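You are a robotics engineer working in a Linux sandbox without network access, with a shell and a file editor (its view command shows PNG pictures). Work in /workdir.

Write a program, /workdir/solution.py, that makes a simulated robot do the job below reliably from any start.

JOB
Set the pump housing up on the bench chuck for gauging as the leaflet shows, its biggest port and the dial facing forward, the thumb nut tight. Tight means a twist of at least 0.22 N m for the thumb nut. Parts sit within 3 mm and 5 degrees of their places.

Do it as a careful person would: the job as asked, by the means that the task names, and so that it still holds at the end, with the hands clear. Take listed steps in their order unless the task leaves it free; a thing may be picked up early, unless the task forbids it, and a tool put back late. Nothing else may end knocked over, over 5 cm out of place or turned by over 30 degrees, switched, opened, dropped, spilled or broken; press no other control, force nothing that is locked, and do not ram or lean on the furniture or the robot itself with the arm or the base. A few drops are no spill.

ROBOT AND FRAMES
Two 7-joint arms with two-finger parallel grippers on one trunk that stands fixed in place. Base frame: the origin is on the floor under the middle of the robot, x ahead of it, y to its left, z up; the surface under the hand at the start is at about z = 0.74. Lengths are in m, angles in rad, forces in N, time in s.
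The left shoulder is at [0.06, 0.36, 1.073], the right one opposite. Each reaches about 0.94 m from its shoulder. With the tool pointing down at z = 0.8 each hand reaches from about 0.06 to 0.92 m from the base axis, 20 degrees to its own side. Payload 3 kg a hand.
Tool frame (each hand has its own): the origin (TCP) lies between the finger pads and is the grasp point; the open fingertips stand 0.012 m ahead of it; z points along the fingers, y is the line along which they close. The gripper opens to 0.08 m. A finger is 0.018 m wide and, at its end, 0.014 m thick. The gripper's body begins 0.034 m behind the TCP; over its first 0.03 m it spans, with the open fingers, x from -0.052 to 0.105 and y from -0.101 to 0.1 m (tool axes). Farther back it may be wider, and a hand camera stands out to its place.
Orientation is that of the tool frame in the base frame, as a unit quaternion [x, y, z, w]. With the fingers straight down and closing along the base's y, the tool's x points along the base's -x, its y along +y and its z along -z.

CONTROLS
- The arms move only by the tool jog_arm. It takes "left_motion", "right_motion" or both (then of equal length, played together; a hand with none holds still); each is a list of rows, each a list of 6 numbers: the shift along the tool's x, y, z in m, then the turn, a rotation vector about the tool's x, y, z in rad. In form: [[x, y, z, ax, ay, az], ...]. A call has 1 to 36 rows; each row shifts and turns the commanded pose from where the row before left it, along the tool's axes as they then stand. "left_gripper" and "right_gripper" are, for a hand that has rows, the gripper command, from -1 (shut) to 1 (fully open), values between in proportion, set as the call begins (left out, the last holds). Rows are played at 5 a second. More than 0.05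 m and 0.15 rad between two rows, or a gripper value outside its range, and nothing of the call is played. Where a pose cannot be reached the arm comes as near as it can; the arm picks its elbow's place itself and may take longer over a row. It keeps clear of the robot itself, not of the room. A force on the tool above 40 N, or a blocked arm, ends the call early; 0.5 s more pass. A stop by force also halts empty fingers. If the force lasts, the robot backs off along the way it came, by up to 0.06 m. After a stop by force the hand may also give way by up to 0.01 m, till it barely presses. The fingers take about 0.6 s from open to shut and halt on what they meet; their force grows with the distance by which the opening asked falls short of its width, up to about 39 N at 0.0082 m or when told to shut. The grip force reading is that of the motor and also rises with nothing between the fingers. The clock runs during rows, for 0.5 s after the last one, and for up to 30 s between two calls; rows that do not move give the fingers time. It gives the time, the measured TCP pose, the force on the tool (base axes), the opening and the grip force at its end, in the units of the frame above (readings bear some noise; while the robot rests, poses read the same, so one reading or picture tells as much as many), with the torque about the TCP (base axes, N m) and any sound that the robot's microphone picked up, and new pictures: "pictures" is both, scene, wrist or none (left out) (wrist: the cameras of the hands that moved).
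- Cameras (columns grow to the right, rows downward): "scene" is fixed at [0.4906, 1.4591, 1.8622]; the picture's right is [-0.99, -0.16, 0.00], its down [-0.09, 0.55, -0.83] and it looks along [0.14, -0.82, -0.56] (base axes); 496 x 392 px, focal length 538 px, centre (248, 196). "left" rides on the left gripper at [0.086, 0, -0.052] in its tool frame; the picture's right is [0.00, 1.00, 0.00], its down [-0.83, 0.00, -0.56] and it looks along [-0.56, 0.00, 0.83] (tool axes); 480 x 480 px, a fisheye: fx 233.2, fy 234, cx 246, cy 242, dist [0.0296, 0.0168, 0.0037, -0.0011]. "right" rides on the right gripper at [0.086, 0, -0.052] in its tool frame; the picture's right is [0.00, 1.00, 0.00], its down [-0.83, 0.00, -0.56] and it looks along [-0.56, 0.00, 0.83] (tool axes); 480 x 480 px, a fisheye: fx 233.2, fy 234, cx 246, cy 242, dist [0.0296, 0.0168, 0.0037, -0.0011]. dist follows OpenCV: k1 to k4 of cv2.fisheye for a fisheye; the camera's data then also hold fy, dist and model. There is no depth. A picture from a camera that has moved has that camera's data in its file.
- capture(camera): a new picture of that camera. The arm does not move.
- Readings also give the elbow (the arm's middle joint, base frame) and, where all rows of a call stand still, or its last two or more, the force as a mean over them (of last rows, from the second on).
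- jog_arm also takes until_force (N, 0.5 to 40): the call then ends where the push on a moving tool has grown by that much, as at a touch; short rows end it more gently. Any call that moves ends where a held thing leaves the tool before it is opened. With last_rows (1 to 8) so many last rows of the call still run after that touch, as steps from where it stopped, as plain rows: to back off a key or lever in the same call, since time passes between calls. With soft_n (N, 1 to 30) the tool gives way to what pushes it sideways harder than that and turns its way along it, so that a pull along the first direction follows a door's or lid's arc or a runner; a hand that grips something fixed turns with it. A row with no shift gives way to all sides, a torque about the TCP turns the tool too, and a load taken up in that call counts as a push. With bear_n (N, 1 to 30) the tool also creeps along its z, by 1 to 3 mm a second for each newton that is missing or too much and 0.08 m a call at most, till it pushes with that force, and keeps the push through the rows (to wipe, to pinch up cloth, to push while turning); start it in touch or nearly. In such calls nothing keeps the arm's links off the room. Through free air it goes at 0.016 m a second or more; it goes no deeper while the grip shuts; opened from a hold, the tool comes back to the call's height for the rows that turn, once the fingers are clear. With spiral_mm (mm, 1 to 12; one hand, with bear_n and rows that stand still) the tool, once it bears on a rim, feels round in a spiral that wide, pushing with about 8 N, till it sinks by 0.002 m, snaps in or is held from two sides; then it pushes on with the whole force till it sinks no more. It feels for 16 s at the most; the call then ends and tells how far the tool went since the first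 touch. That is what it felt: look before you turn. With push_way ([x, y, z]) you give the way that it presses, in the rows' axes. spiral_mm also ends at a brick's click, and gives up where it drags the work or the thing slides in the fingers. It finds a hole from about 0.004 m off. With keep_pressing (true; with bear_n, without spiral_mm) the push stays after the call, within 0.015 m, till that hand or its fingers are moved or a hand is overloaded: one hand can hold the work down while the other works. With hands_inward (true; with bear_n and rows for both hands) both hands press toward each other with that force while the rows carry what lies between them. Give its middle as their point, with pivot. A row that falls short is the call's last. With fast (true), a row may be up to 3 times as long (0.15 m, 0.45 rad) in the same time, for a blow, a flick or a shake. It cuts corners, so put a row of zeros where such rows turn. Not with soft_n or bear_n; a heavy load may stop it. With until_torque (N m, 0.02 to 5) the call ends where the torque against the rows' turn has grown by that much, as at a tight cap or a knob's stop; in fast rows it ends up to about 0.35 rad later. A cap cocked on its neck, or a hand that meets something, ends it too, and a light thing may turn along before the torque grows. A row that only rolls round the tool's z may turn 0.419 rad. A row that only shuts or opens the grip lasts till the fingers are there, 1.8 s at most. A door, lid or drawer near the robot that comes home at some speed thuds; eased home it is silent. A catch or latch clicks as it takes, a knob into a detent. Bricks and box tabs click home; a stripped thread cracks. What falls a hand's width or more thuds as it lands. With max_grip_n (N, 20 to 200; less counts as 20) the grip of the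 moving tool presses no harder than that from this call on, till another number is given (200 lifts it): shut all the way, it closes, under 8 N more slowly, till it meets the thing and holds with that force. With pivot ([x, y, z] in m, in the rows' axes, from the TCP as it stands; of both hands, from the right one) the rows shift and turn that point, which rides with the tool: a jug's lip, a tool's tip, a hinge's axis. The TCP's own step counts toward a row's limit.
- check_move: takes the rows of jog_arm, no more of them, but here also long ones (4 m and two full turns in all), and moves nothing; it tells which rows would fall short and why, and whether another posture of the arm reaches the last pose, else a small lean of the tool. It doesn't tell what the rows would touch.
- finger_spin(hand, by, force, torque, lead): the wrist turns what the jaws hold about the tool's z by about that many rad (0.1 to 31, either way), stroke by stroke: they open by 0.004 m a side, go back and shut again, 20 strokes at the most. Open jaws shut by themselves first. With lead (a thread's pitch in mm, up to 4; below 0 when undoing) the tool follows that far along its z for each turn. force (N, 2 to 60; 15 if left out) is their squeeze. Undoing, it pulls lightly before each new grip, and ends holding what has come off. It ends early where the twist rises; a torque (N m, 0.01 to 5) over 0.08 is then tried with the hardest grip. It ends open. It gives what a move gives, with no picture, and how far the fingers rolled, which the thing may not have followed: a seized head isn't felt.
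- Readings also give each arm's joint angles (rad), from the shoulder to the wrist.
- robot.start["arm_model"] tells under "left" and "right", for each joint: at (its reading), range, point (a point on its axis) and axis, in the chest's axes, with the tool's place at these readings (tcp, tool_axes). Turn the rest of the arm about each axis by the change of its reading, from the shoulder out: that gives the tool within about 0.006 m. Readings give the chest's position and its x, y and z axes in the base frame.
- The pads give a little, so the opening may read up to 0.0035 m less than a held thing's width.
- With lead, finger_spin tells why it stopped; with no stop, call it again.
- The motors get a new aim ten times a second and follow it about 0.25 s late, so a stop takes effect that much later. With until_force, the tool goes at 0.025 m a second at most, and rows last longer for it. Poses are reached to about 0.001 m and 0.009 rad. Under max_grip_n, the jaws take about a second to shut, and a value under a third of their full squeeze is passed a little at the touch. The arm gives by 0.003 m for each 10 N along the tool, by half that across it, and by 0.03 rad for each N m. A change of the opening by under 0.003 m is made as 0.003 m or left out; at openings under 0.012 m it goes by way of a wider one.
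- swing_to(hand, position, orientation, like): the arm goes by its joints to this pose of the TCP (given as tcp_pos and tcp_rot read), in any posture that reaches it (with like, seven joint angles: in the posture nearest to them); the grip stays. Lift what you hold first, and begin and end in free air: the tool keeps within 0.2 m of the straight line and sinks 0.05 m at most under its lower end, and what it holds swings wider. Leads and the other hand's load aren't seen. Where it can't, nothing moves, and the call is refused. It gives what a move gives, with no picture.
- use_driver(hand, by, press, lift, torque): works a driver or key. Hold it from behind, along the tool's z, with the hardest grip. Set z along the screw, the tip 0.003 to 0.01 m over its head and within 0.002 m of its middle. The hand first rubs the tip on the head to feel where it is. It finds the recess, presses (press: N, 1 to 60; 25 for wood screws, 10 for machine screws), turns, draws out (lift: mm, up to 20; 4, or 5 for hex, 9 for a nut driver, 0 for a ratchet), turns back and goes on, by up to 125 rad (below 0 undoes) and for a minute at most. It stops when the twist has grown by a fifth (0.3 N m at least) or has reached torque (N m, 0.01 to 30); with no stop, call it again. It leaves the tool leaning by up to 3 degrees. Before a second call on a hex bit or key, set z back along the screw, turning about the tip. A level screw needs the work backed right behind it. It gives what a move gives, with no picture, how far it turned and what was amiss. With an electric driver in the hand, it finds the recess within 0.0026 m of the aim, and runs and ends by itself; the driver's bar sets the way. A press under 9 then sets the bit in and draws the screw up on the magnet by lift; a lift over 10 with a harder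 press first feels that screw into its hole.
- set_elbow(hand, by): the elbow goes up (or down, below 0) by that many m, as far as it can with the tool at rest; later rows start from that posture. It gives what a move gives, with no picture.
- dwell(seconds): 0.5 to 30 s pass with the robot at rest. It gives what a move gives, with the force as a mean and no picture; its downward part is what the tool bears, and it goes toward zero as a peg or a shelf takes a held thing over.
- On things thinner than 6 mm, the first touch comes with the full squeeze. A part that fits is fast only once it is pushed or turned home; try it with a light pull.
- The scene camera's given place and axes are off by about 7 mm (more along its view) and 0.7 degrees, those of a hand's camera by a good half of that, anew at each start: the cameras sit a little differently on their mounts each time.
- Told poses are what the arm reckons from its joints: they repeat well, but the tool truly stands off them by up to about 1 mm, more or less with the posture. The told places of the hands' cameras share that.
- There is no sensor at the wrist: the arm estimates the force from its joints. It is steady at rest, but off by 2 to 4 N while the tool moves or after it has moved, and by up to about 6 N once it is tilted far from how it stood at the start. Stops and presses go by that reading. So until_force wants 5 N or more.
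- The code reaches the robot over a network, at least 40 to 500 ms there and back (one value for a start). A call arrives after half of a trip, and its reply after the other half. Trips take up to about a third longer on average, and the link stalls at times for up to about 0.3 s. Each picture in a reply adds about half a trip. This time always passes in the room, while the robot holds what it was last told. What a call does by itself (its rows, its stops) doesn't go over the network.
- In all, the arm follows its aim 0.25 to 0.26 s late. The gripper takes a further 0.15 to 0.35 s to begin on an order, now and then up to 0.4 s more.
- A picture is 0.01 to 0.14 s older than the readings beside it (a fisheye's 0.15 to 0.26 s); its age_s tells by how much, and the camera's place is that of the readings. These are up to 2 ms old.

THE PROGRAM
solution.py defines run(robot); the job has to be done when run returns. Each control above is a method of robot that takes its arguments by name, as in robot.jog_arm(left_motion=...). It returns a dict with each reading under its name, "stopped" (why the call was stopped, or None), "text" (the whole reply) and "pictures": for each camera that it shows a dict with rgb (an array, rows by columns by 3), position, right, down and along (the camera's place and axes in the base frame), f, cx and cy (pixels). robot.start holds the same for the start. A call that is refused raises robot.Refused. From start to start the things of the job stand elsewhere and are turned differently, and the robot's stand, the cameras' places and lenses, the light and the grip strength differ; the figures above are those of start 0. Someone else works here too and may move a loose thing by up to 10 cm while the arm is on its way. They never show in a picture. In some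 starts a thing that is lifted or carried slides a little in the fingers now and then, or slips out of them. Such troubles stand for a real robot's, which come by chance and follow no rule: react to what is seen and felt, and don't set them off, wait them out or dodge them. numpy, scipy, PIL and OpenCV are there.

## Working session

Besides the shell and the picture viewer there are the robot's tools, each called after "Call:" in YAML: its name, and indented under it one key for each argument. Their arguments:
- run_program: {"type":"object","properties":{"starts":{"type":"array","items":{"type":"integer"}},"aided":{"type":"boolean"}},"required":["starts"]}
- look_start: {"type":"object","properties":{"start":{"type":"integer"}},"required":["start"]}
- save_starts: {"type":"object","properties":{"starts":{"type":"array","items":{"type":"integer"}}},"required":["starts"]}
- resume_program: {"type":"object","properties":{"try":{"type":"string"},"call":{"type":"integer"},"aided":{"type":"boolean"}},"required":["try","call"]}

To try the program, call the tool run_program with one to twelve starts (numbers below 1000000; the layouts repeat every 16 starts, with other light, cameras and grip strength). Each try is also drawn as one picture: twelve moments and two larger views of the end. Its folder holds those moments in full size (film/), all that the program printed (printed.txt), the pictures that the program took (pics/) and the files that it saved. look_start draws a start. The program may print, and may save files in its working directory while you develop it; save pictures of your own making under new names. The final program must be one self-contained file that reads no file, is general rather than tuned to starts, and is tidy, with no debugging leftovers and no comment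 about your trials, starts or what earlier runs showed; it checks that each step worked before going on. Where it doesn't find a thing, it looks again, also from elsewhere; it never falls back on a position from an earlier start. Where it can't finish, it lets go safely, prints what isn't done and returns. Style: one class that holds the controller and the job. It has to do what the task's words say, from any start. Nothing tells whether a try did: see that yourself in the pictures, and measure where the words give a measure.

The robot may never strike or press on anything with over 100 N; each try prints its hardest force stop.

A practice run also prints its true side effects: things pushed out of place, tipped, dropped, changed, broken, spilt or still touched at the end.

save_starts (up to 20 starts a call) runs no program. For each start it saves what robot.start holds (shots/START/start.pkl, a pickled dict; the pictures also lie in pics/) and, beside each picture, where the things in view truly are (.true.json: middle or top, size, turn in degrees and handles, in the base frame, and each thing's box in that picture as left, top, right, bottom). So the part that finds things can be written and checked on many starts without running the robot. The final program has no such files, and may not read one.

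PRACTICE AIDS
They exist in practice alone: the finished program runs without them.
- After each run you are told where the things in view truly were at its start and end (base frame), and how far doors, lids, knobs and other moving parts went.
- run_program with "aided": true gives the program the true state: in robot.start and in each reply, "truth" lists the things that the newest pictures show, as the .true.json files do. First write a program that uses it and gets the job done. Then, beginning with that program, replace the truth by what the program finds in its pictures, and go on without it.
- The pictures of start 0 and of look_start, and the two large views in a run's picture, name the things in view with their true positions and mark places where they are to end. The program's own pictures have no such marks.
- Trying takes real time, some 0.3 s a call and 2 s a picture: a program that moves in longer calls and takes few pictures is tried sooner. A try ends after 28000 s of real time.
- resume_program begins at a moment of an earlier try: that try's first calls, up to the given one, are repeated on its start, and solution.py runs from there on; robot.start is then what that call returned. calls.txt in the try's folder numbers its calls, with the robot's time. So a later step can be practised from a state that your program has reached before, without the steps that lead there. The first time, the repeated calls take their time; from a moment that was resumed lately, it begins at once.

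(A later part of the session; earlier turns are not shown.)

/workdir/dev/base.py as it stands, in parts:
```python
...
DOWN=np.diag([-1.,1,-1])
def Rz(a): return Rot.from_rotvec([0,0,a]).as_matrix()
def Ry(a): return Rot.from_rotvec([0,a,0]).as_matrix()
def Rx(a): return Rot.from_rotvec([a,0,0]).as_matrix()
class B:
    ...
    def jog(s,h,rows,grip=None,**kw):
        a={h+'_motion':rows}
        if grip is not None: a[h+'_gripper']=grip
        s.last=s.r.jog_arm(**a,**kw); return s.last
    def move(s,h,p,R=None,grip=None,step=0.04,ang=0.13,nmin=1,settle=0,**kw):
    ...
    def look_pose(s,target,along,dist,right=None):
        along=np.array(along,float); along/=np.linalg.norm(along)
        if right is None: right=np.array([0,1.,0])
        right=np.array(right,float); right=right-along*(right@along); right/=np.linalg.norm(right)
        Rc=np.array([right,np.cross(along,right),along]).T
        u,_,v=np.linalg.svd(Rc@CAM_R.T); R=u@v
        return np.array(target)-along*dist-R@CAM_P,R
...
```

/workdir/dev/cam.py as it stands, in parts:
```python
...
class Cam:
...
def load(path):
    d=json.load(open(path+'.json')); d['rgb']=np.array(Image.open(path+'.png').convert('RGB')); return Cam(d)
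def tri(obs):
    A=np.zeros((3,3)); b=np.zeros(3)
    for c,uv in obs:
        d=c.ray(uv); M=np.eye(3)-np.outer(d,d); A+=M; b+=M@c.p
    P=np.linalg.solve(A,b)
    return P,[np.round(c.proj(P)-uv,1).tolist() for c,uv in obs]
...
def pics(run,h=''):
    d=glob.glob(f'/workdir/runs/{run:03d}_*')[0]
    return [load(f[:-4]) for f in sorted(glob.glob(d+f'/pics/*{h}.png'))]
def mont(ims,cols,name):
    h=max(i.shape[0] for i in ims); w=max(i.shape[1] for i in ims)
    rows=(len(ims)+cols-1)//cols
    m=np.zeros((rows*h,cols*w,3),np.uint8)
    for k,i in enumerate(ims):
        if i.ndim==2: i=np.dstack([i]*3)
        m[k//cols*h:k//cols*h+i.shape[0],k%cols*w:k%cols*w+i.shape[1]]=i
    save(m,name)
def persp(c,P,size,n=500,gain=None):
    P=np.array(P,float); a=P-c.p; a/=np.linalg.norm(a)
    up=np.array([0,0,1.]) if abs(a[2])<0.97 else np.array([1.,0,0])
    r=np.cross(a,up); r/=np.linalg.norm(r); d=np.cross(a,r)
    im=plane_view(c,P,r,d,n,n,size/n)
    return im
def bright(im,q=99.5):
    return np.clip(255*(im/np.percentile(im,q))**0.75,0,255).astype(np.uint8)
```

View /workdir/pics/a.png

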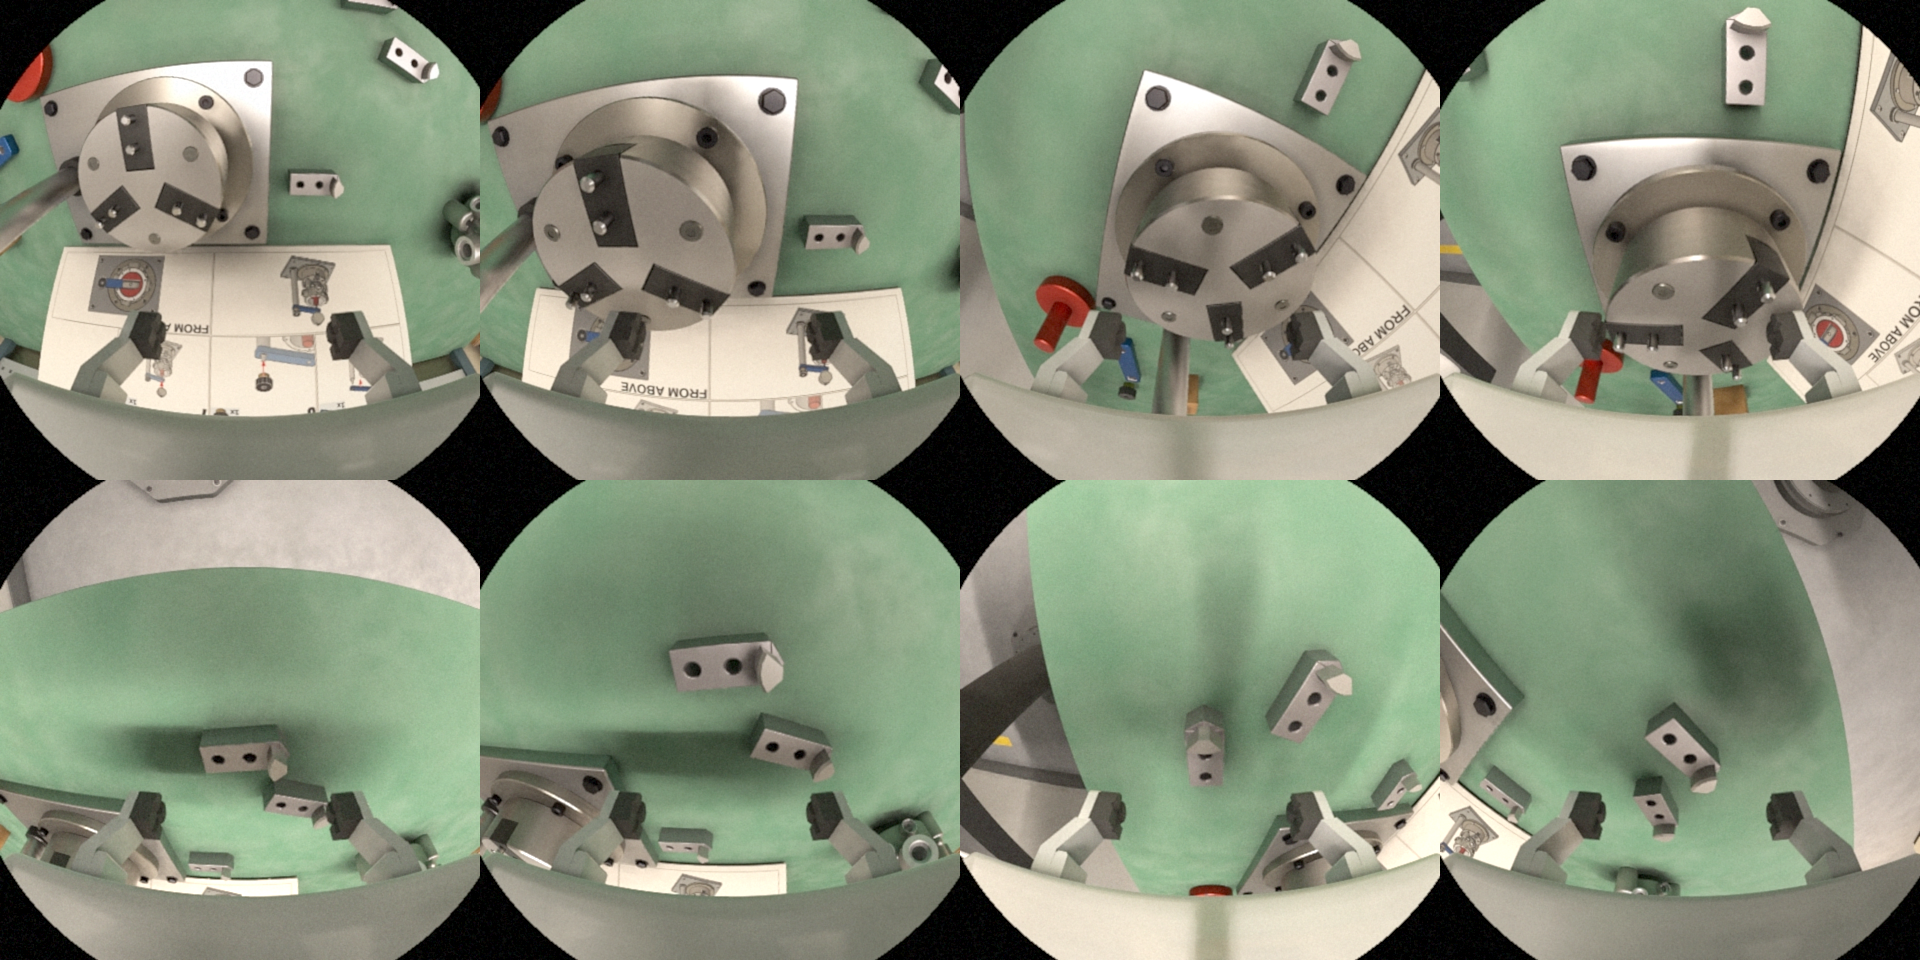

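View /workdir/pics/b.png

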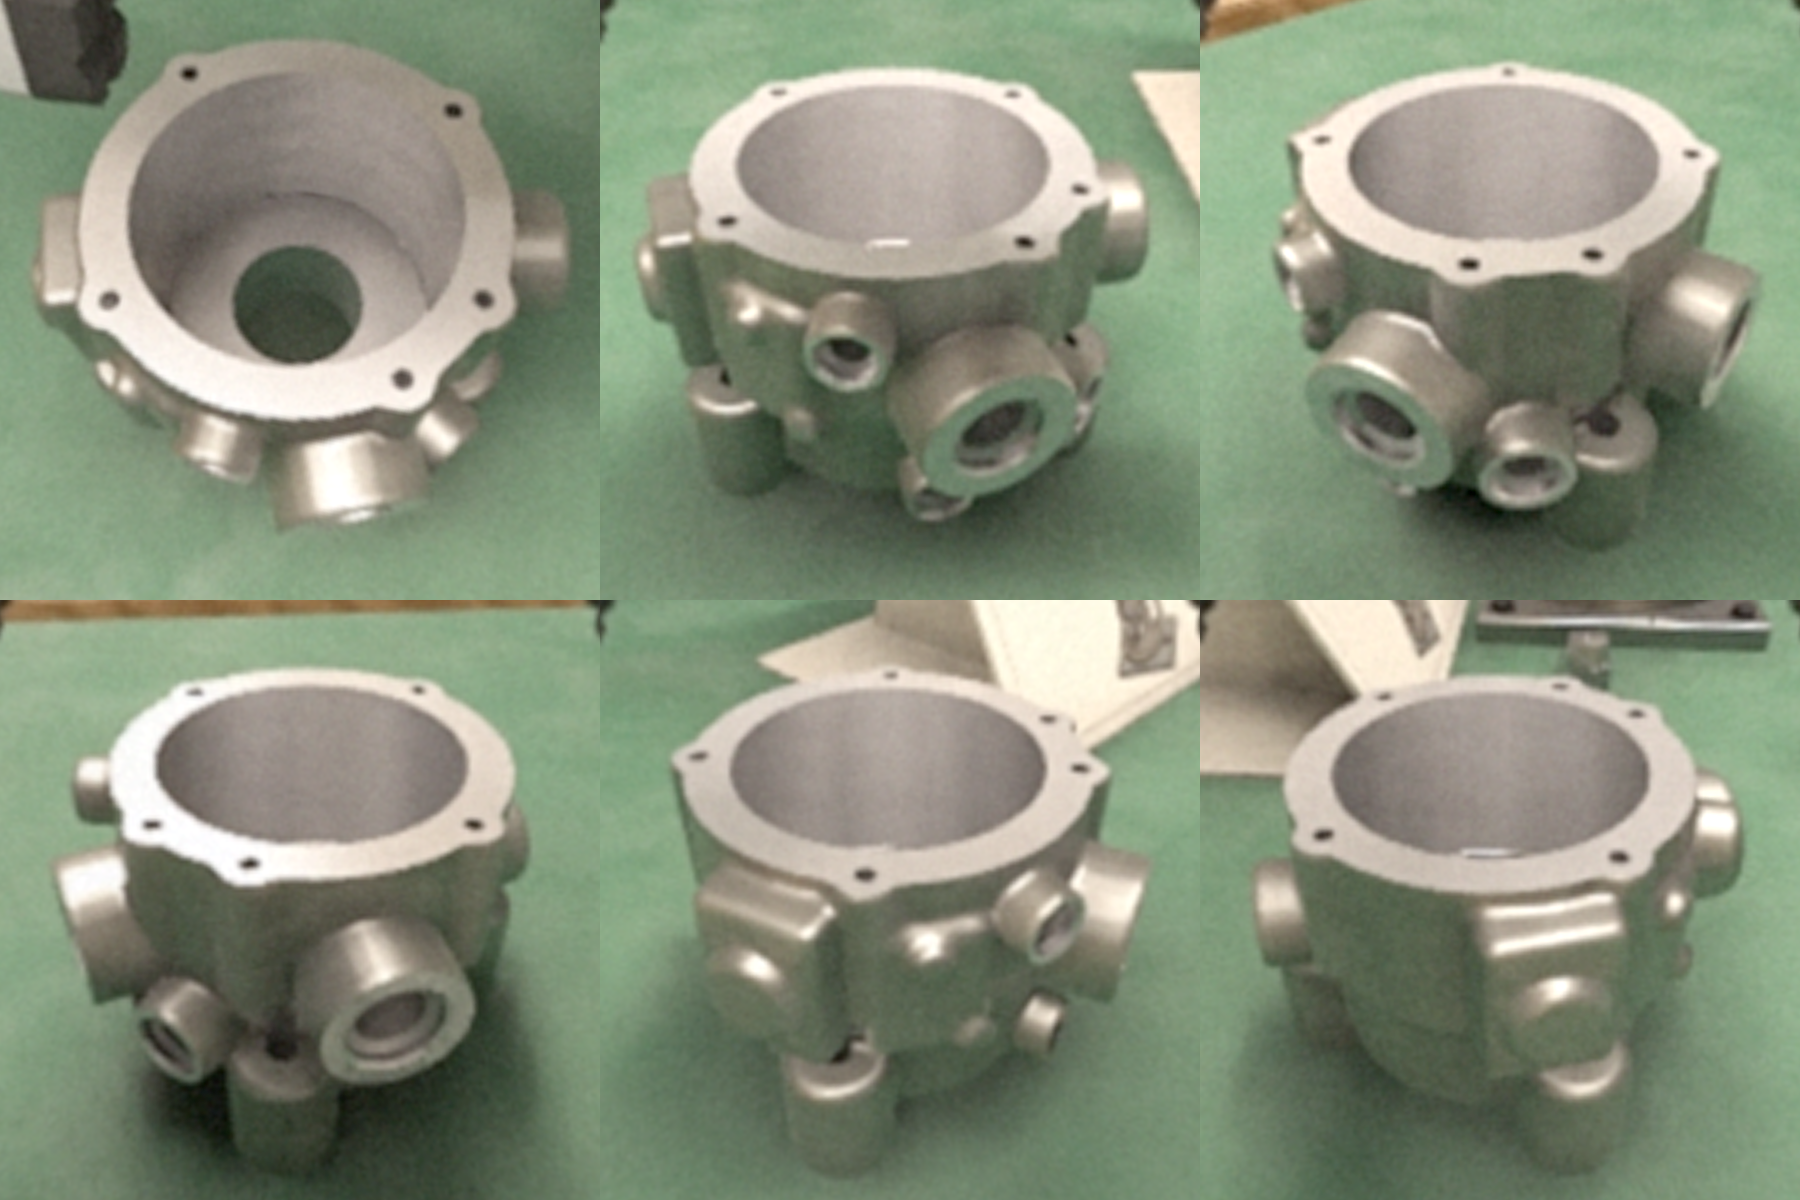

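View /workdir/pics/c.png

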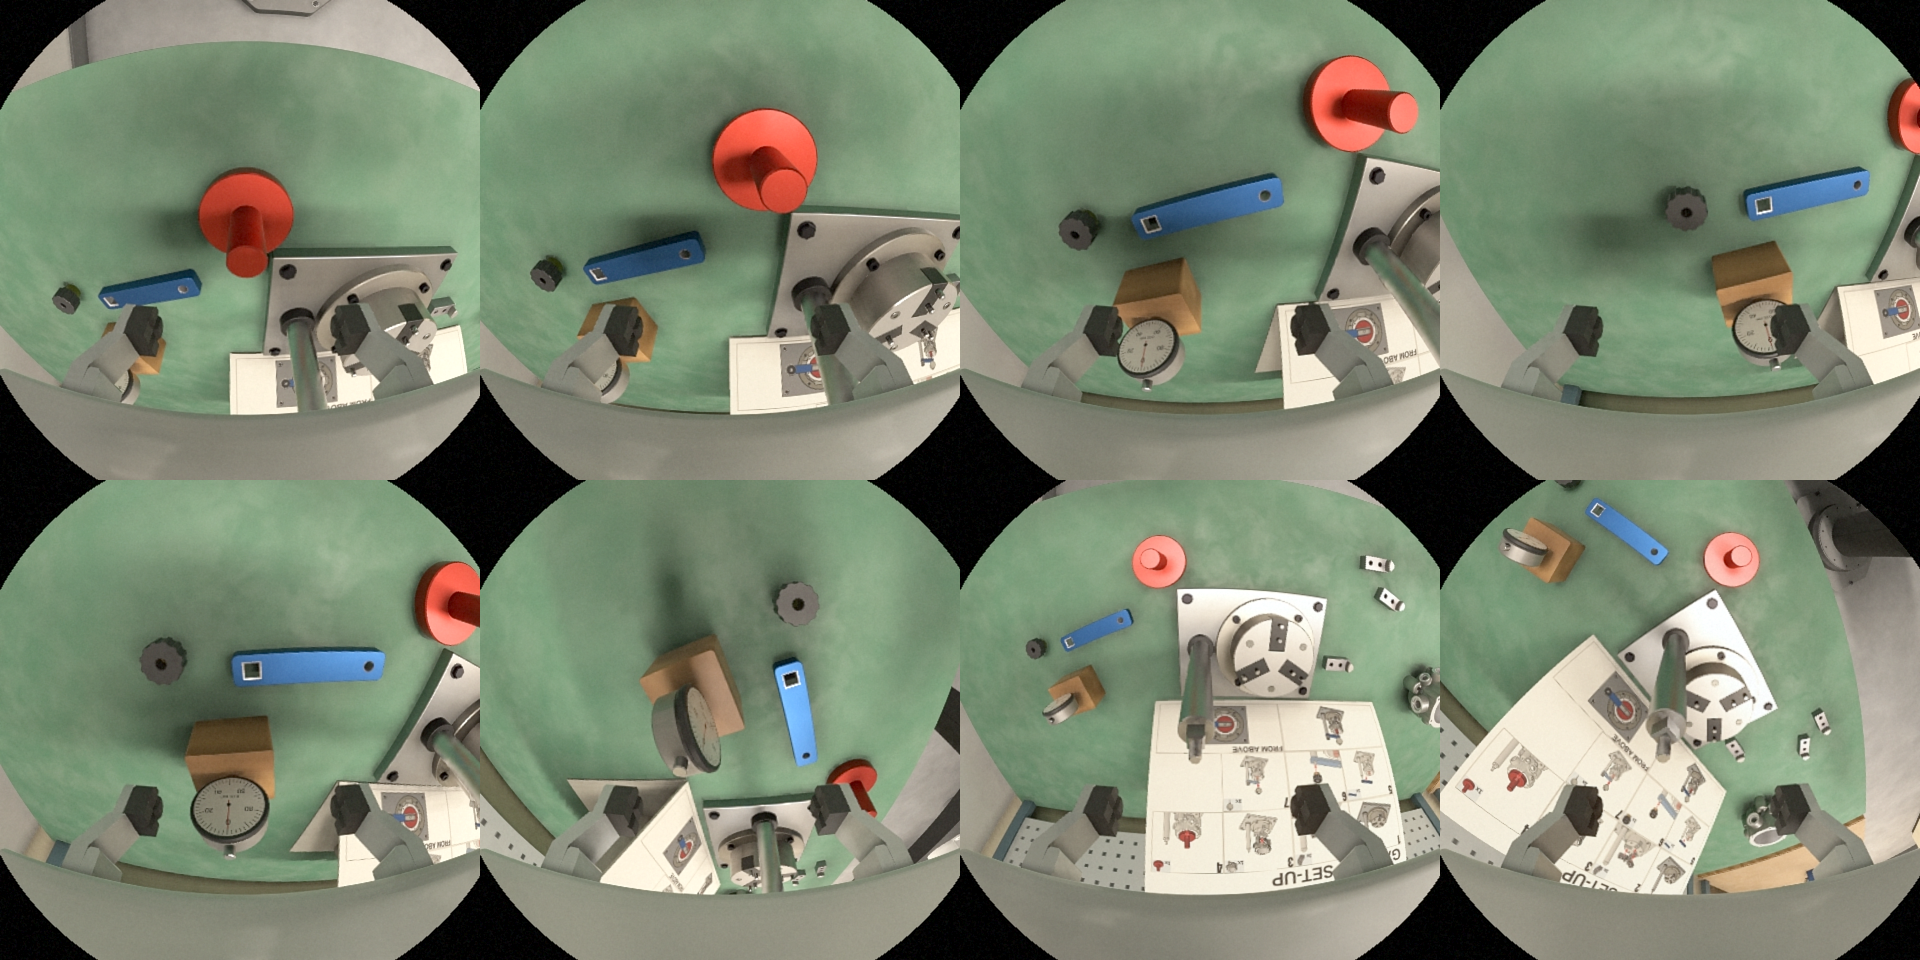

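View /workdir/runs/003_start6/film.png

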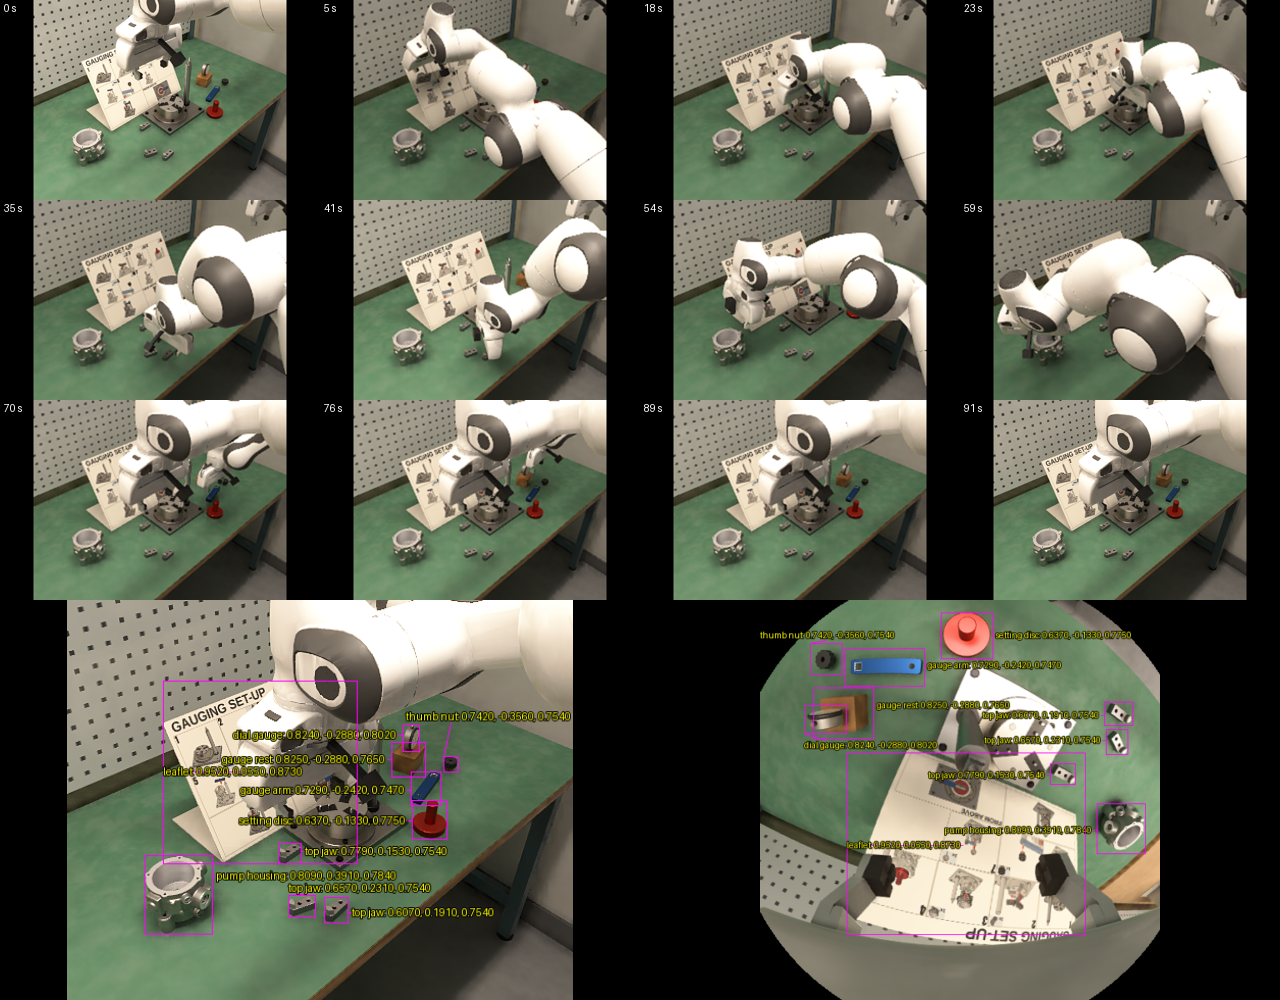

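```bash
cd /workdir/dev; python3 -c "
from cam import *
L=pics(3,'left'); R=pics(3,'right')
o=np.array([0,0])
for nm,ob in dict(
 p1=[(L[7],(127,120)),(L[8],(109,184)),(L[9],(175,273)),(L[10],(178,345))],
 p2=[(L[7],(132,151)),(L[8],(120,226)),(L[9],(211,284)),(L[10],(213,346))],
 p3=[(L[7],(177,211)),(L[8],(193,296)),(L[9],(309,274)),(L[10],(300,322))],
 p4=[(L[7],(201,223)),(L[8],(226,310)),(L[9],(341,256)),(L[10],(328,294))],
 b1=[(L[7],(254,78)),(L[8],(292,101)),(L[9],(197,97)),(L[10],(143,168))],
 b2=[(L[7],(252,232)),(L[8],(277,288)),(L[9],(386,184)),(L[10],(380,171))],
 b3=[(L[7],(51,108)),(L[8],(21,136)),(L[9],(148,303))],
 s1=[(L[7],(191,154)),(L[8],(211,230)),(L[9],(252,225)),(L[10],(222,291))],
 s2=[(L[7],(93,163)),(L[8],(73,232)),(L[9],(209,316))],
 s3=[(L[7],(154,238)),(L[9],(322,304))],
 stud=[(R[7],(235,278)),(R[8],(223,273))],
 ).items():
    P,e=tri(ob); print(nm,np.round(P,4),e)
mont([bright(persp(c,[0.765,-0.087,0.975],0.07,600)) for c in R[7:10]]+[bright(persp(c,[0.77,0.008,0.81],0.13,600)) for c in L[8:11]],3,'a')
"
```

```text
p1 [0.716  0.0232 0.8226] [[-0.4, -2.9], [0.1, -1.2], [4.2, -0.8], [0.5, 2.2]]
p2 [0.7338 0.0223 0.8215] [[-1.4, -3.9], [0.8, -0.0], [4.2, -1.1], [1.1, 2.1]]
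p3 [0.7732 0.0451 0.8216] [[-2.0, -4.6], [-0.9, 4.5], [2.3, -1.7], [1.7, -1.4]]
p4 [0.7831 0.0594 0.8202] [[-1.9, -4.1], [-1.2, 2.4], [2.8, -2.6], [2.8, 0.4]]
b1 [0.6936 0.0939 0.7632] [[-2.1, -1.6], [0.9, 0.5], [2.7, -1.4], [-0.4, 0.3]]
b2 [0.8275 0.0939 0.7608] [[-1.2, -1.5], [-0.4, 0.4], [1.7, -0.8], [0.8, -0.3]]
b3 [ 0.6933 -0.0847  0.7641] [[0.2, -1.2], [-1.1, 0.6], [1.0, -0.2]]
s1 [0.7403 0.0563 0.8153] [[-1.8, -3.1], [0.2, 1.1], [3.3, -2.6], [1.4, 1.8]]
s2 [ 0.7405 -0.0112  0.815 ] [[0.1, -1.9], [-1.7, 0.9], [2.0, -0.4]]
s3 [0.7995 0.0216 0.8146] [[-1.3, -1.9], [2.8, 0.1]]
stud [ 0.7597 -0.0774  0.9878] [[-0.4, -1.1], [-0.6, 1.2]]
```

View /workdir/pics/a.png

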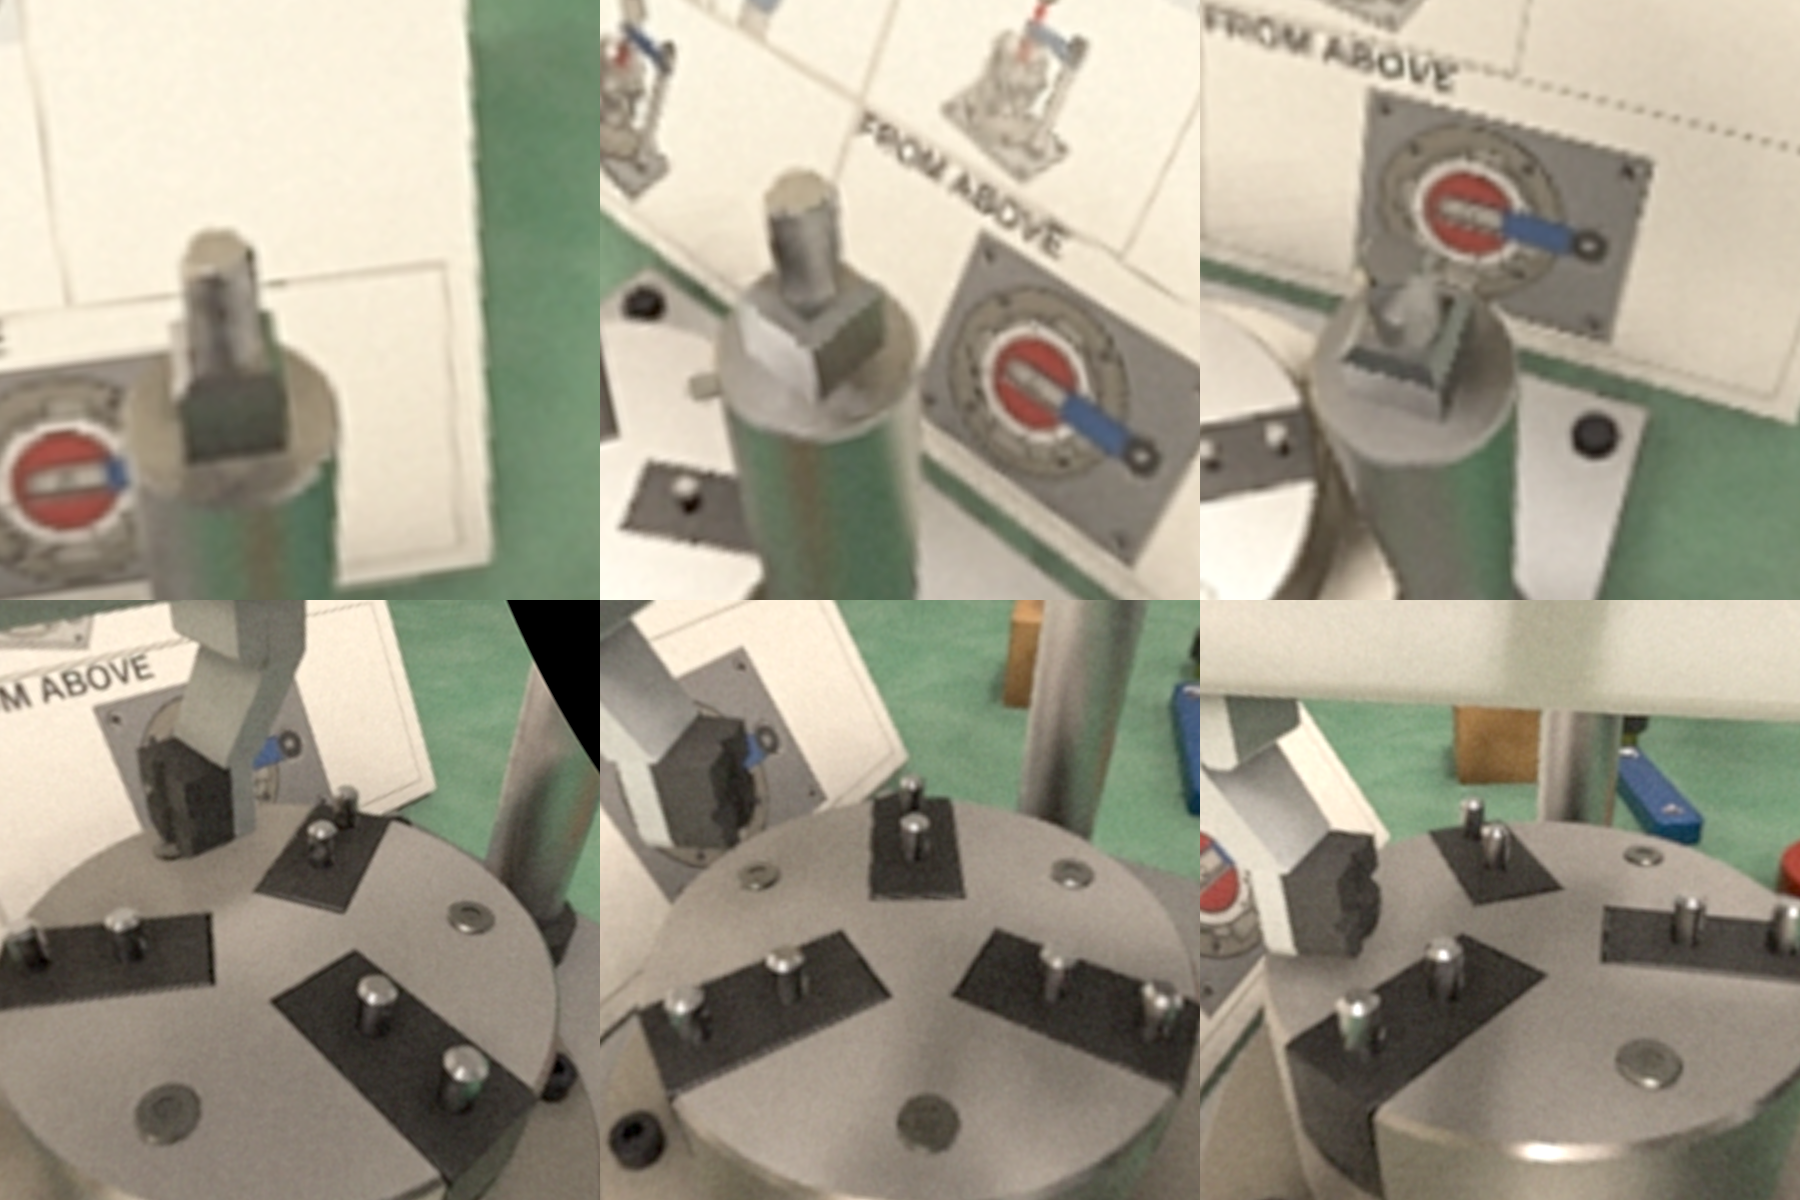

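```bash
cd /workdir/dev; python3 -c "
from cam import *
from scipy.spatial.transform import Rotation as Rot
np.set_printoptions(suppress=True,precision=4,linewidth=200)
for s in range(16):
    d=pickle.load(open(f'../shots/{s}/start.pkl','rb'))
    for h in ('left','right'):
        p=np.array(d[h+'_tcp_pos']);R=Rot.from_quat(d[h+'_tcp_rot']).as_matrix()
        c=Cam(d['pictures'][h])
        print(s,h,p,R.T@(c.p-p),np.degrees(Rot.from_matrix(R.T@c.R).as_euler('xyz')).round(2),c.fx,c.fy,c.cx,c.cy,c.k,c.rgb.shape,c.d['age_s'])
    print('   ',d['chest position'],d['pictures']['scene']['position'],d['pictures']['scene']['f'],d['pictures']['scene']['rgb'].shape)
print(d['pictures']['left'].keys())
"
```

```text
0 left [0.5795 0.1998 1.1279] [ 0.0867  0.0003 -0.0505] [-34.21  -0.    90.01] 233.2 234.0 246.0 242.0 [ 0.0296  0.0168  0.0037 -0.0011] (480, 480, 3) 0.247
0 right [ 0.5257 -0.2327  1.1223] [ 0.0858  0.     -0.0523] [-34.15  -0.02  89.92] 233.2 234.0 246.0 242.0 [ 0.0296  0.0168  0.0037 -0.0011] (480, 480, 3) 0.19
    [-0.0003, 0.0, 1.0729] [0.4906 1.4591 1.8622] 538.5 (392, 496, 3)
1 left [0.5202 0.1456 1.187 ] [ 0.0866 -0.0001 -0.051 ] [-34.16  -0.02  90.08] 233.2 234.0 246.0 242.0 [ 0.0296  0.0168  0.0037 -0.0011] (480, 480, 3) 0.191
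1 right [ 0.5646 -0.2654  1.145 ] [ 0.0862  0.0004 -0.0518] [-34.14   0.    90.09] 233.2 234.0 246.0 242.0 [ 0.0296  0.0168  0.0037 -0.0011] (480, 480, 3) 0.213
    [0.0, 0.0001, 1.0731] [0.4404 0.775  1.4941] 417.4 (392, 496, 3)
2 left [0.5348 0.2611 1.1975] [ 0.0866 -0.0004 -0.0504] [-34.13   0.    89.98] 233.2 234.0 246.0 242.0 [ 0.0296  0.0168  0.0037 -0.0011] (480, 480, 3) 0.194
2 right [ 0.5618 -0.1995  1.1116] [ 0.087   0.0002 -0.052 ] [-34.15   0.02  89.96] 233.2 234.0 246.0 242.0 [ 0.0296  0.0168  0.0037 -0.0011] (480, 480, 3) 0.239
    [-0.0001, -0.0, 1.0729] [0.2556 0.6578 1.5361] 483.3 (392, 496, 3)
3 left [0.5858 0.2603 1.1077] [ 0.0863 -0.0004 -0.0507] [-34.18   0.01  90.05] 233.2 234.0 246.0 242.0 [ 0.0296  0.0168  0.0037 -0.0011] (480, 480, 3) 0.205
3 right [ 0.62   -0.201   1.2003] [ 0.0866  0.0005 -0.0519] [-34.17  -0.    90.  ] 233.2 234.0 246.0 242.0 [ 0.0296  0.0168  0.0037 -0.0011] (480, 480, 3) 0.203
    [-0.0001, 0.0001, 1.0728] [ 0.1756 -0.6006  1.4432] 459.3 (392, 496, 3)
4 left [0.6061 0.2251 1.1972] [ 0.0865  0.0002 -0.0504] [-34.27   0.04  89.94] 233.2 234.0 246.0 242.0 [ 0.0296  0.0168  0.0037 -0.0011] (480, 480, 3) 0.189
4 right [ 0.6203 -0.2917  1.1606] [ 0.0863  0.0006 -0.0521] [-34.2    0.01  89.89] 233.2 234.0 246.0 242.0 [ 0.0296  0.0168  0.0037 -0.0011] (480, 480, 3) 0.185
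    [-0.0, 0.0001, 1.073] [0.5022 1.4405 1.93  ] 538.5 (392, 496, 3)
5 left [0.5761 0.3062 1.1357] [ 0.0864  0.0002 -0.0506] [-34.23  -0.02  90.02] 233.2 234.0 246.0 242.0 [ 0.0296  0.0168  0.0037 -0.0011] (480, 480, 3) 0.224
5 right [ 0.6186 -0.235   1.181 ] [ 0.086  0.    -0.052] [-34.25  -0.06  90.03] 233.2 234.0 246.0 242.0 [ 0.0296  0.0168  0.0037 -0.0011] (480, 480, 3) 0.199
    [0.0, 0.0002, 1.0731] [0.0875 0.9378 1.7272] 538.5 (392, 496, 3)
6 left [0.6182 0.2547 1.1398] [ 0.0864  0.     -0.0509] [-34.21   0.01  89.94] 233.2 234.0 246.0 242.0 [ 0.0296  0.0168  0.0037 -0.0011] (480, 480, 3) 0.187
6 right [ 0.6193 -0.3231  1.1241] [ 0.0869 -0.0002 -0.0517] [-34.24   0.02  89.92] 233.2 234.0 246.0 242.0 [ 0.0296  0.0168  0.0037 -0.0011] (480, 480, 3) 0.17
    [0.0002, 0.0001, 1.0729] [0.1418 0.678  1.5236] 534.7 (392, 496, 3)
7 left [0.5082 0.181  1.1201] [ 0.0867  0.0001 -0.0508] [-34.29  -0.06  90.02] 233.2 234.0 246.0 242.0 [ 0.0296  0.0168  0.0037 -0.0011] (480, 480, 3) 0.26
7 right [ 0.6426 -0.2252  1.2031] [ 0.0861  0.0003 -0.0519] [-34.29  -0.08  89.94] 233.2 234.0 246.0 242.0 [ 0.0296  0.0168  0.0037 -0.0011] (480, 480, 3) 0.204
    [0.0001, -0.0, 1.0729] [-0.134   0.5869  2.3107] 538.5 (392, 496, 3)
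8 left [0.5537 0.2183 1.1784] [ 0.0861 -0.0001 -0.0509] [-34.16   0.16  90.06] 233.2 234.0 246.0 242.0 [ 0.0296  0.0168  0.0037 -0.0011] (480, 480, 3) 0.211
8 right [ 0.5462 -0.1666  1.1763] [ 0.087  -0.0001 -0.0519] [-34.17   0.14  90.08] 233.2 234.0 246.0 242.0 [ 0.0296  0.0168  0.0037 -0.0011] (480, 480, 3) 0.191
    [-0.0002, 0.0, 1.073] [0.4992 0.9711 1.8728] 538.5 (392, 496, 3)
9 left [0.5245 0.2533 1.1716] [ 0.0862  0.0002 -0.0506] [-34.21   0.09  90.06] 233.2 234.0 246.0 242.0 [ 0.0296  0.0168  0.0037 -0.0011] (480, 480, 3) 0.19
9 right [ 0.6105 -0.2637  1.1229] [ 0.0868 -0.0007 -0.0518] [-34.23   0.11  90.05] 233.2 234.0 246.0 242.0 [ 0.0296  0.0168  0.0037 -0.0011] (480, 480, 3) 0.188
    [-0.0001, 0.0001, 1.0732] [0.5025 0.792  1.4822] 459.6 (392, 496, 3)
10 left [0.5716 0.3094 1.1769] [ 0.0865 -0.0002 -0.0504] [-34.27  -0.07  89.96] 233.2 234.0 246.0 242.0 [ 0.0296  0.0168  0.0037 -0.0011] (480, 480, 3) 0.24
10 right [ 0.6052 -0.1903  1.1674] [ 0.087   0.0006 -0.0519] [-34.22  -0.04  90.01] 233.2 234.0 246.0 242.0 [ 0.0296  0.0168  0.0037 -0.0011] (480, 480, 3) 0.214
    [-0.0001, 0.0001, 1.073] [0.3026 1.0495 1.7436] 538.5 (392, 496, 3)
11 left [0.6062 0.3398 1.1145] [ 0.0866  0.     -0.0508] [-34.27   0.03  90.03] 233.2 234.0 246.0 242.0 [ 0.0296  0.0168  0.0037 -0.0011] (480, 480, 3) 0.238
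11 right [ 0.5936 -0.2357  1.1715] [ 0.0867  0.0002 -0.0517] [-34.22   0.05  90.02] 233.2 234.0 246.0 242.0 [ 0.0296  0.0168  0.0037 -0.0011] (480, 480, 3) 0.222
    [0.0, -0.0001, 1.073] [ 0.5766 -0.5895  1.5758] 436.5 (392, 496, 3)
12 left [0.482  0.1989 1.1097] [ 0.0862 -0.0002 -0.0513] [-34.18   0.01  89.98] 233.2 234.0 246.0 242.0 [ 0.0296  0.0168  0.0037 -0.0011] (480, 480, 3) 0.233
12 right [ 0.5086 -0.2069  1.1337] [ 0.0871  0.     -0.0519] [-34.26  -0.05  89.93] 233.2 234.0 246.0 242.0 [ 0.0296  0.0168  0.0037 -0.0011] (480, 480, 3) 0.176
    [-0.0002, -0.0, 1.073] [0.4511 0.7247 1.6257] 430.3 (392, 496, 3)
13 left [0.4893 0.2347 1.1478] [ 0.0866  0.0001 -0.0514] [-34.09   0.01  89.98] 233.2 234.0 246.0 242.0 [ 0.0296  0.0168  0.0037 -0.0011] (480, 480, 3) 0.236
13 right [ 0.5012 -0.241   1.187 ] [ 0.087   0.0001 -0.0517] [-34.22   0.    89.94] 233.2 234.0 246.0 242.0 [ 0.0296  0.0168  0.0037 -0.0011] (480, 480, 3) 0.24
    [0.0001, -0.0001, 1.0731] [0.3798 1.0677 1.713 ] 538.5 (392, 496, 3)
14 left [0.514  0.2566 1.1227] [ 0.0867  0.0003 -0.0504] [-34.24   0.07  90.02] 233.2 234.0 246.0 242.0 [ 0.0296  0.0168  0.0037 -0.0011] (480, 480, 3) 0.205
14 right [ 0.4716 -0.2206  1.1637] [ 0.0859  0.0003 -0.0521] [-34.35   0.01  90.02] 233.2 234.0 246.0 242.0 [ 0.0296  0.0168  0.0037 -0.0011] (480, 480, 3) 0.21
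    [0.0001, 0.0001, 1.073] [0.5026 0.5828 1.6944] 397.9 (392, 496, 3)
15 left [0.5603 0.2942 1.1817] [ 0.0862 -0.0002 -0.0508] [-34.2   -0.01  89.97] 233.2 234.0 246.0 242.0 [ 0.0296  0.0168  0.0037 -0.0011] (480, 480, 3) 0.236
15 right [ 0.5441 -0.1496  1.1402] [ 0.0865 -0.0004 -0.0518] [-34.22  -0.    89.95] 233.2 234.0 246.0 242.0 [ 0.0296  0.0168  0.0037 -0.0011] (480, 480, 3) 0.216
    [0.0, -0.0, 1.0729] [0.6231 0.7301 1.5763] 388.8 (392, 496, 3)
dict_keys(['position', 'right', 'down', 'along', 'f', 'cx', 'cy', 'fy', 'dist', 'model', 'age_s', 'rgb'])
```

```bash
cd /workdir/dev; cat >> base.py <<'EOF'
    def shot(s,h,tag=''):
        r=s.r.capture(camera=h)
        pic=r['pictures'][h]
        if not hasattr(s,'log'): s.log=[]
        s.log.append(dict(tag=tag,hand=h,pic=pic,read={k:v for k,v in s.last.items() if k not in('pictures','text','arm_model')},truth=r.get('truth')))
        return pic
    def dump(s):
        pickle.dump(s.log,open('log.pkl','wb'))
def tool(yaw=0,pitch=0,roll=0):
    return Rz(np.radians(yaw))@Ry(-np.radians(pitch))@Rx(np.radians(roll))@DOWN
def lean(R,az,deg):
    a=np.radians(az); ax=np.array([-np.sin(a),np.cos(a),0])
    return Rot.from_rotvec(ax*np.radians(deg)).as_matrix()@R
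EOF
cat > e3.py <<'EOF'
def run(robot):
    b=B(robot)
    print(robot.start['pictures']['left']['position'])
    # fingers
    b.move('left',[0.6,0.25,0.86],DOWN,settle=2)
    for g in (1,0.5,0,-0.5,-1):
        b.jog('left',[[0]*6]*5,g); b.shot('left','fing')
    b.jog('left',[[0]*6]*5,1)
    # small steps
    for i in range(6):
        b.jog('left',[[0.0004,0,0,0,0,0]]+[[0]*6]*2); print(b.last['left_tcp_pos'],b.last['left_tcp_rot'])
    for i in range(3):
        b.jog('left',[[0]*6]*2); print(b.last['left_tcp_pos'],b.last['left_tcp_rot'])
    print(b.last['text'])
    b.move('left',[0.70,0.15,1.0],DOWN)
    for p,R in (([0.76,0.10,0.95],tool(0)),([0.76,0.06,0.88],tool(0)),([0.72,0.05,0.86],tool(0,15)),([0.74,0.02,0.86],tool(-45)),([0.75,0.02,0.86],tool(-90)),([0.75,0.02,0.92],tool(-90,-20)),([0.74,0.02,0.87],tool(-90,-25)),([0.75,0.03,0.86],tool(-130)),([0.73,0.07,0.88],tool(-170)),([0.72,0.08,0.90],tool(-170,-25))):
        b.move('left',p,R,settle=3); b.shot('left','chuck')
    b.move('left',[0.65,0.2,0.95],tool(-90))
    J=[0.667,0.231,0.79]
    for R in (tool(-69),tool(-69,-25),tool(-20),tool(21,-25),tool(21,25),tool(65),tool(111),tool(111,-25)):
        b.move('left',J,R,settle=3); b.shot('left','jaw')
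    b.move('left',[0.66,0.3,0.92],tool(60))
    H=np.array([0.766,0.37,0.79])
    for yaw,el,d in ((100,0.6,0.19),(60,0.6,0.19),(20,0.45,0.2),(0,1.3,0.15),(-20,0.6,0.19),(-60,0.6,0.19),(-100,0.6,0.19),(-100,1.4,0.15),(-140,0.8,0.19),(-175,0.9,0.19)):
        yaw=np.radians(yaw)
        al=Rz(yaw)@np.array([np.cos(el),0,-np.sin(el)])
        p,R=b.look_pose(H,al,d,Rz(yaw)@np.array([0,1,0]))
        b.move('left',p,R,settle=3); b.shot('left','housing')
    b.move('left',[0.6,0.35,1.0],tool(-90))
    b.move('left',[0.5,0.35,1.1],DOWN)
    b.move('right',[0.6,-0.3,0.86],DOWN,settle=2)
    for g in (1,0.5,0,-0.5,-1):
        b.jog('right',[[0]*6]*5,g); b.shot('right','fing')
    b.jog('right',[[0]*6]*5,1)
    for R in (tool(0),tool(0,30),tool(50,-20),tool(90)):
        b.move('right',[0.686,-0.30,0.81],R,settle=3); b.shot('right','nut')
    for R in (tool(61),tool(61,-25),tool(10,-10),tool(-29,15)):
        b.move('right',[0.662,-0.198,0.81],R,settle=3); b.shot('right','arm')
    b.move('right',[0.6,-0.2,0.86],DOWN)
    for R in (tool(0,25),tool(0,-20),tool(60,0)):
        b.move('right',[0.60,-0.07,0.84],R,settle=3); b.shot('right','disc')
    b.move('right',[0.70,-0.25,0.92],tool(35))
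    for p,R in (([0.77,-0.275,0.86],tool(35,15)),([0.80,-0.25,0.89],tool(35,10)),([0.79,-0.28,0.885],tool(80,10)),([0.80,-0.27,0.89],tool(125,10)),([0.78,-0.25,0.885],tool(-10,15))):
        b.move('right',p,R,settle=3); b.shot('right','dial')
    b.move('right',[0.70,-0.22,1.06],tool(0))
    for p,R in (([0.75,-0.08,1.02],tool(0,10)),([0.76,-0.07,1.02],tool(45,0)),([0.75,-0.06,1.02],tool(90,0)),([0.75,-0.04,1.02],tool(90,-15)),([0.74,-0.06,1.02],tool(135,0)),([0.75,-0.08,1.02],tool(60,20)),([0.74,-0.06,1.04],tool(-60,0))):
        b.move('right',p,R,settle=3); b.shot('right','post')
    b.dump()
EOF
cat base.py e3.py > ../solution.py
```

```text
(no output)
```

Call:
run_program:
  starts: [8]
  aided: true

```text
start 8: the program ran to its end; ended at 208 s after 143 calls; force stops 1, the hardest at 61 N; side effects: none; picture: runs/004_start8/film.png
truly, at the start (base frame, m): top jaw middle [0.559, 0.214, 0.754], turned -67.0 degrees; top jaw middle [0.551, 0.127, 0.754], turned -98.0 degrees; top jaw middle [0.667, 0.231, 0.754], turned -69.0 degrees; pump housing middle [0.766, 0.37, 0.784], turned -106.0 degrees; setting disc middle [0.617, -0.054, 0.775], turned -98.0 degrees; gauge arm middle [0.662, -0.198, 0.747], turned -119.0 degrees; dial gauge middle [0.81, -0.248, 0.802], turned -55.0 degrees; thumb nut middle [0.686, -0.3, 0.754], turned -104.0 degrees
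truly, at the end (base frame, m): top jaw middle [0.559, 0.214, 0.754], turned -67.0 degrees; top jaw middle [0.551, 0.127, 0.754], turned -98.0 degrees; top jaw middle [0.667, 0.231, 0.754], turned -69.0 degrees; pump housing middle [0.766, 0.37, 0.784], turned -106.0 degrees; setting disc middle [0.617, -0.054, 0.775], turned -98.0 degrees; gauge arm middle [0.662, -0.198, 0.747], turned -119.0 degrees; dial gauge middle [0.81, -0.248, 0.802], turned -55.0 degrees; thumb nut middle [0.686, -0.3, 0.754], turned -104.0 degrees; gauge rest middle [0.81, -0.247, 0.765], turned -55.0 degrees
  0.81 ] err mm [-0.1 -0.1  0.2] deg [ 0.07  0.21 -0.25] F [0.6, 0.2, -0.7] w 0.0798 None t 148.5
move right [ 0.662 -0.198  0.81 ] err mm [ 0.3  0.  -0.3] deg [ 0.07 -0.09 -0.1 ] F [1.0, 0.8, -0.6] w 0.0798 None t 151.6
move right [ 0.662 -0.198  0.81 ] err mm [-0.7  0.1 -0.7] deg [0.06 0.05 0.29] F [0.2, -0.5, -0.5] w 0.0798 None t 154.6
move right [ 0.6  -0.2   0.86] err mm [0.4 0.7 0.2] deg [-0.34 -0.11  0.  ] F [0.8, 0.2, -1.9] w 0.0798 None t 156.7
move right [ 0.6  -0.07  0.84] err mm [-0.1  0.1  0. ] deg [-0.04  0.04 -0.36] F [0.2, -0.8, 0.0] w 0.0798 None t 158.7
move right [ 0.6  -0.07  0.84] err mm [-0.3 -0.1  1. ] deg [0.15 0.15 0.21] F [1.1, -0.1, -1.5] w 0.0798 None t 161.7
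move right [ 0.6  -0.07  0.84] err mm [ 0.3 -0.3 -0.8] deg [-0.18 -0.37  0.  ] F [0.2, 0.5, -2.5] w 0.0798 None t 165.0
move right [ 0.7  -0.25  0.92] err mm [ 0.6  0.5 -1. ] deg [0.11 0.03 0.02] F [0.2, -0.6, -0.8] w 0.0798 None t 168.0
move right [ 0.77  -0.275  0.86 ] err mm [-0.6  0.3  0.2] deg [0.1  0.34 0.01] F [-0.3, 0.7, -1.4] w 0.0798 None t 170.6
move right [ 0.8  -0.25  0.89] err mm [ 0.5 -0.7 -0.6] deg [ 0.26 -0.15  0.06] F [-1.0, 0.5, -0.6] w 0.0798 None t 172.6
move right [ 0.79  -0.28   0.885] err mm [-0.4 -0.4  0.2] deg [-0.15  0.   -0.1 ] F [0.2, 1.0, -1.6] w 0.0798 None t 175.6
move right [ 0.8  -0.27  0.89] err mm [-0.3  0.3  0.1] deg [-0.11 -0.1  -0.24] F [-1.9, -0.9, -0.6] w 0.0798 None t 178.5
move right [ 0.78  -0.25   0.885] err mm [0.4 0.2 0. ] deg [-0.33 -0.08  0.12] F [-0.1, -0.4, -0.6] w 0.0798 None t 183.9
move right [ 0.7  -0.22  1.06] err mm [-0.1 -0.8  0.4] deg [ 0.34  0.   -0.23] F [-0.1, 0.1, -1.0] w 0.0798 None t 185.8
move right [ 0.75 -0.08  1.02] err mm [-1.1  0.  -0.5] deg [-0.13  0.02  0.22] F [-1.1, -0.2, -1.1] w 0.0798 None t 187.9
move right [ 0.76 -0.07  1.02] err mm [ 0.4 -0.6  0.1] deg [0.17 0.19 0.03] F [-1.0, -0.2, 0.0] w 0.0798 None t 190.9
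move right [ 0.75 -0.06  1.02] err mm [0.5 0.6 0.1] deg [-0.16  0.   -0.16] F [-1.6, -0.4, -1.2] w 0.0798 None t 193.8
move right [ 0.75 -0.04  1.02] err mm [-0.5 -0.7 -0.1] deg [0.21 0.04 0.32] F [0.1, 0.1, -1.1] w 0.0798 None t 195.8
move right [ 0.74 -0.06  1.02] err mm [-0.3  0.6 -0.4] deg [-0.18 -0.42 -0.03] F [0.5, 0.6, -0.8] w 0.0798 None t 198.8
move right [ 0.75 -0.08  1.02] err mm [0.4 0.3 0.6] deg [-0.1   0.28 -0.17] F [0.4, -0.7, -0.5] w 0.0798 None t 202.5
move right [ 0.74 -0.06  1.04] err mm [-0.6 -0.3 -0.2] deg [ 0.04 -0.16  0.25] F [-0.9, -0.8, 0.0] w 0.0798 None t 207.4
```

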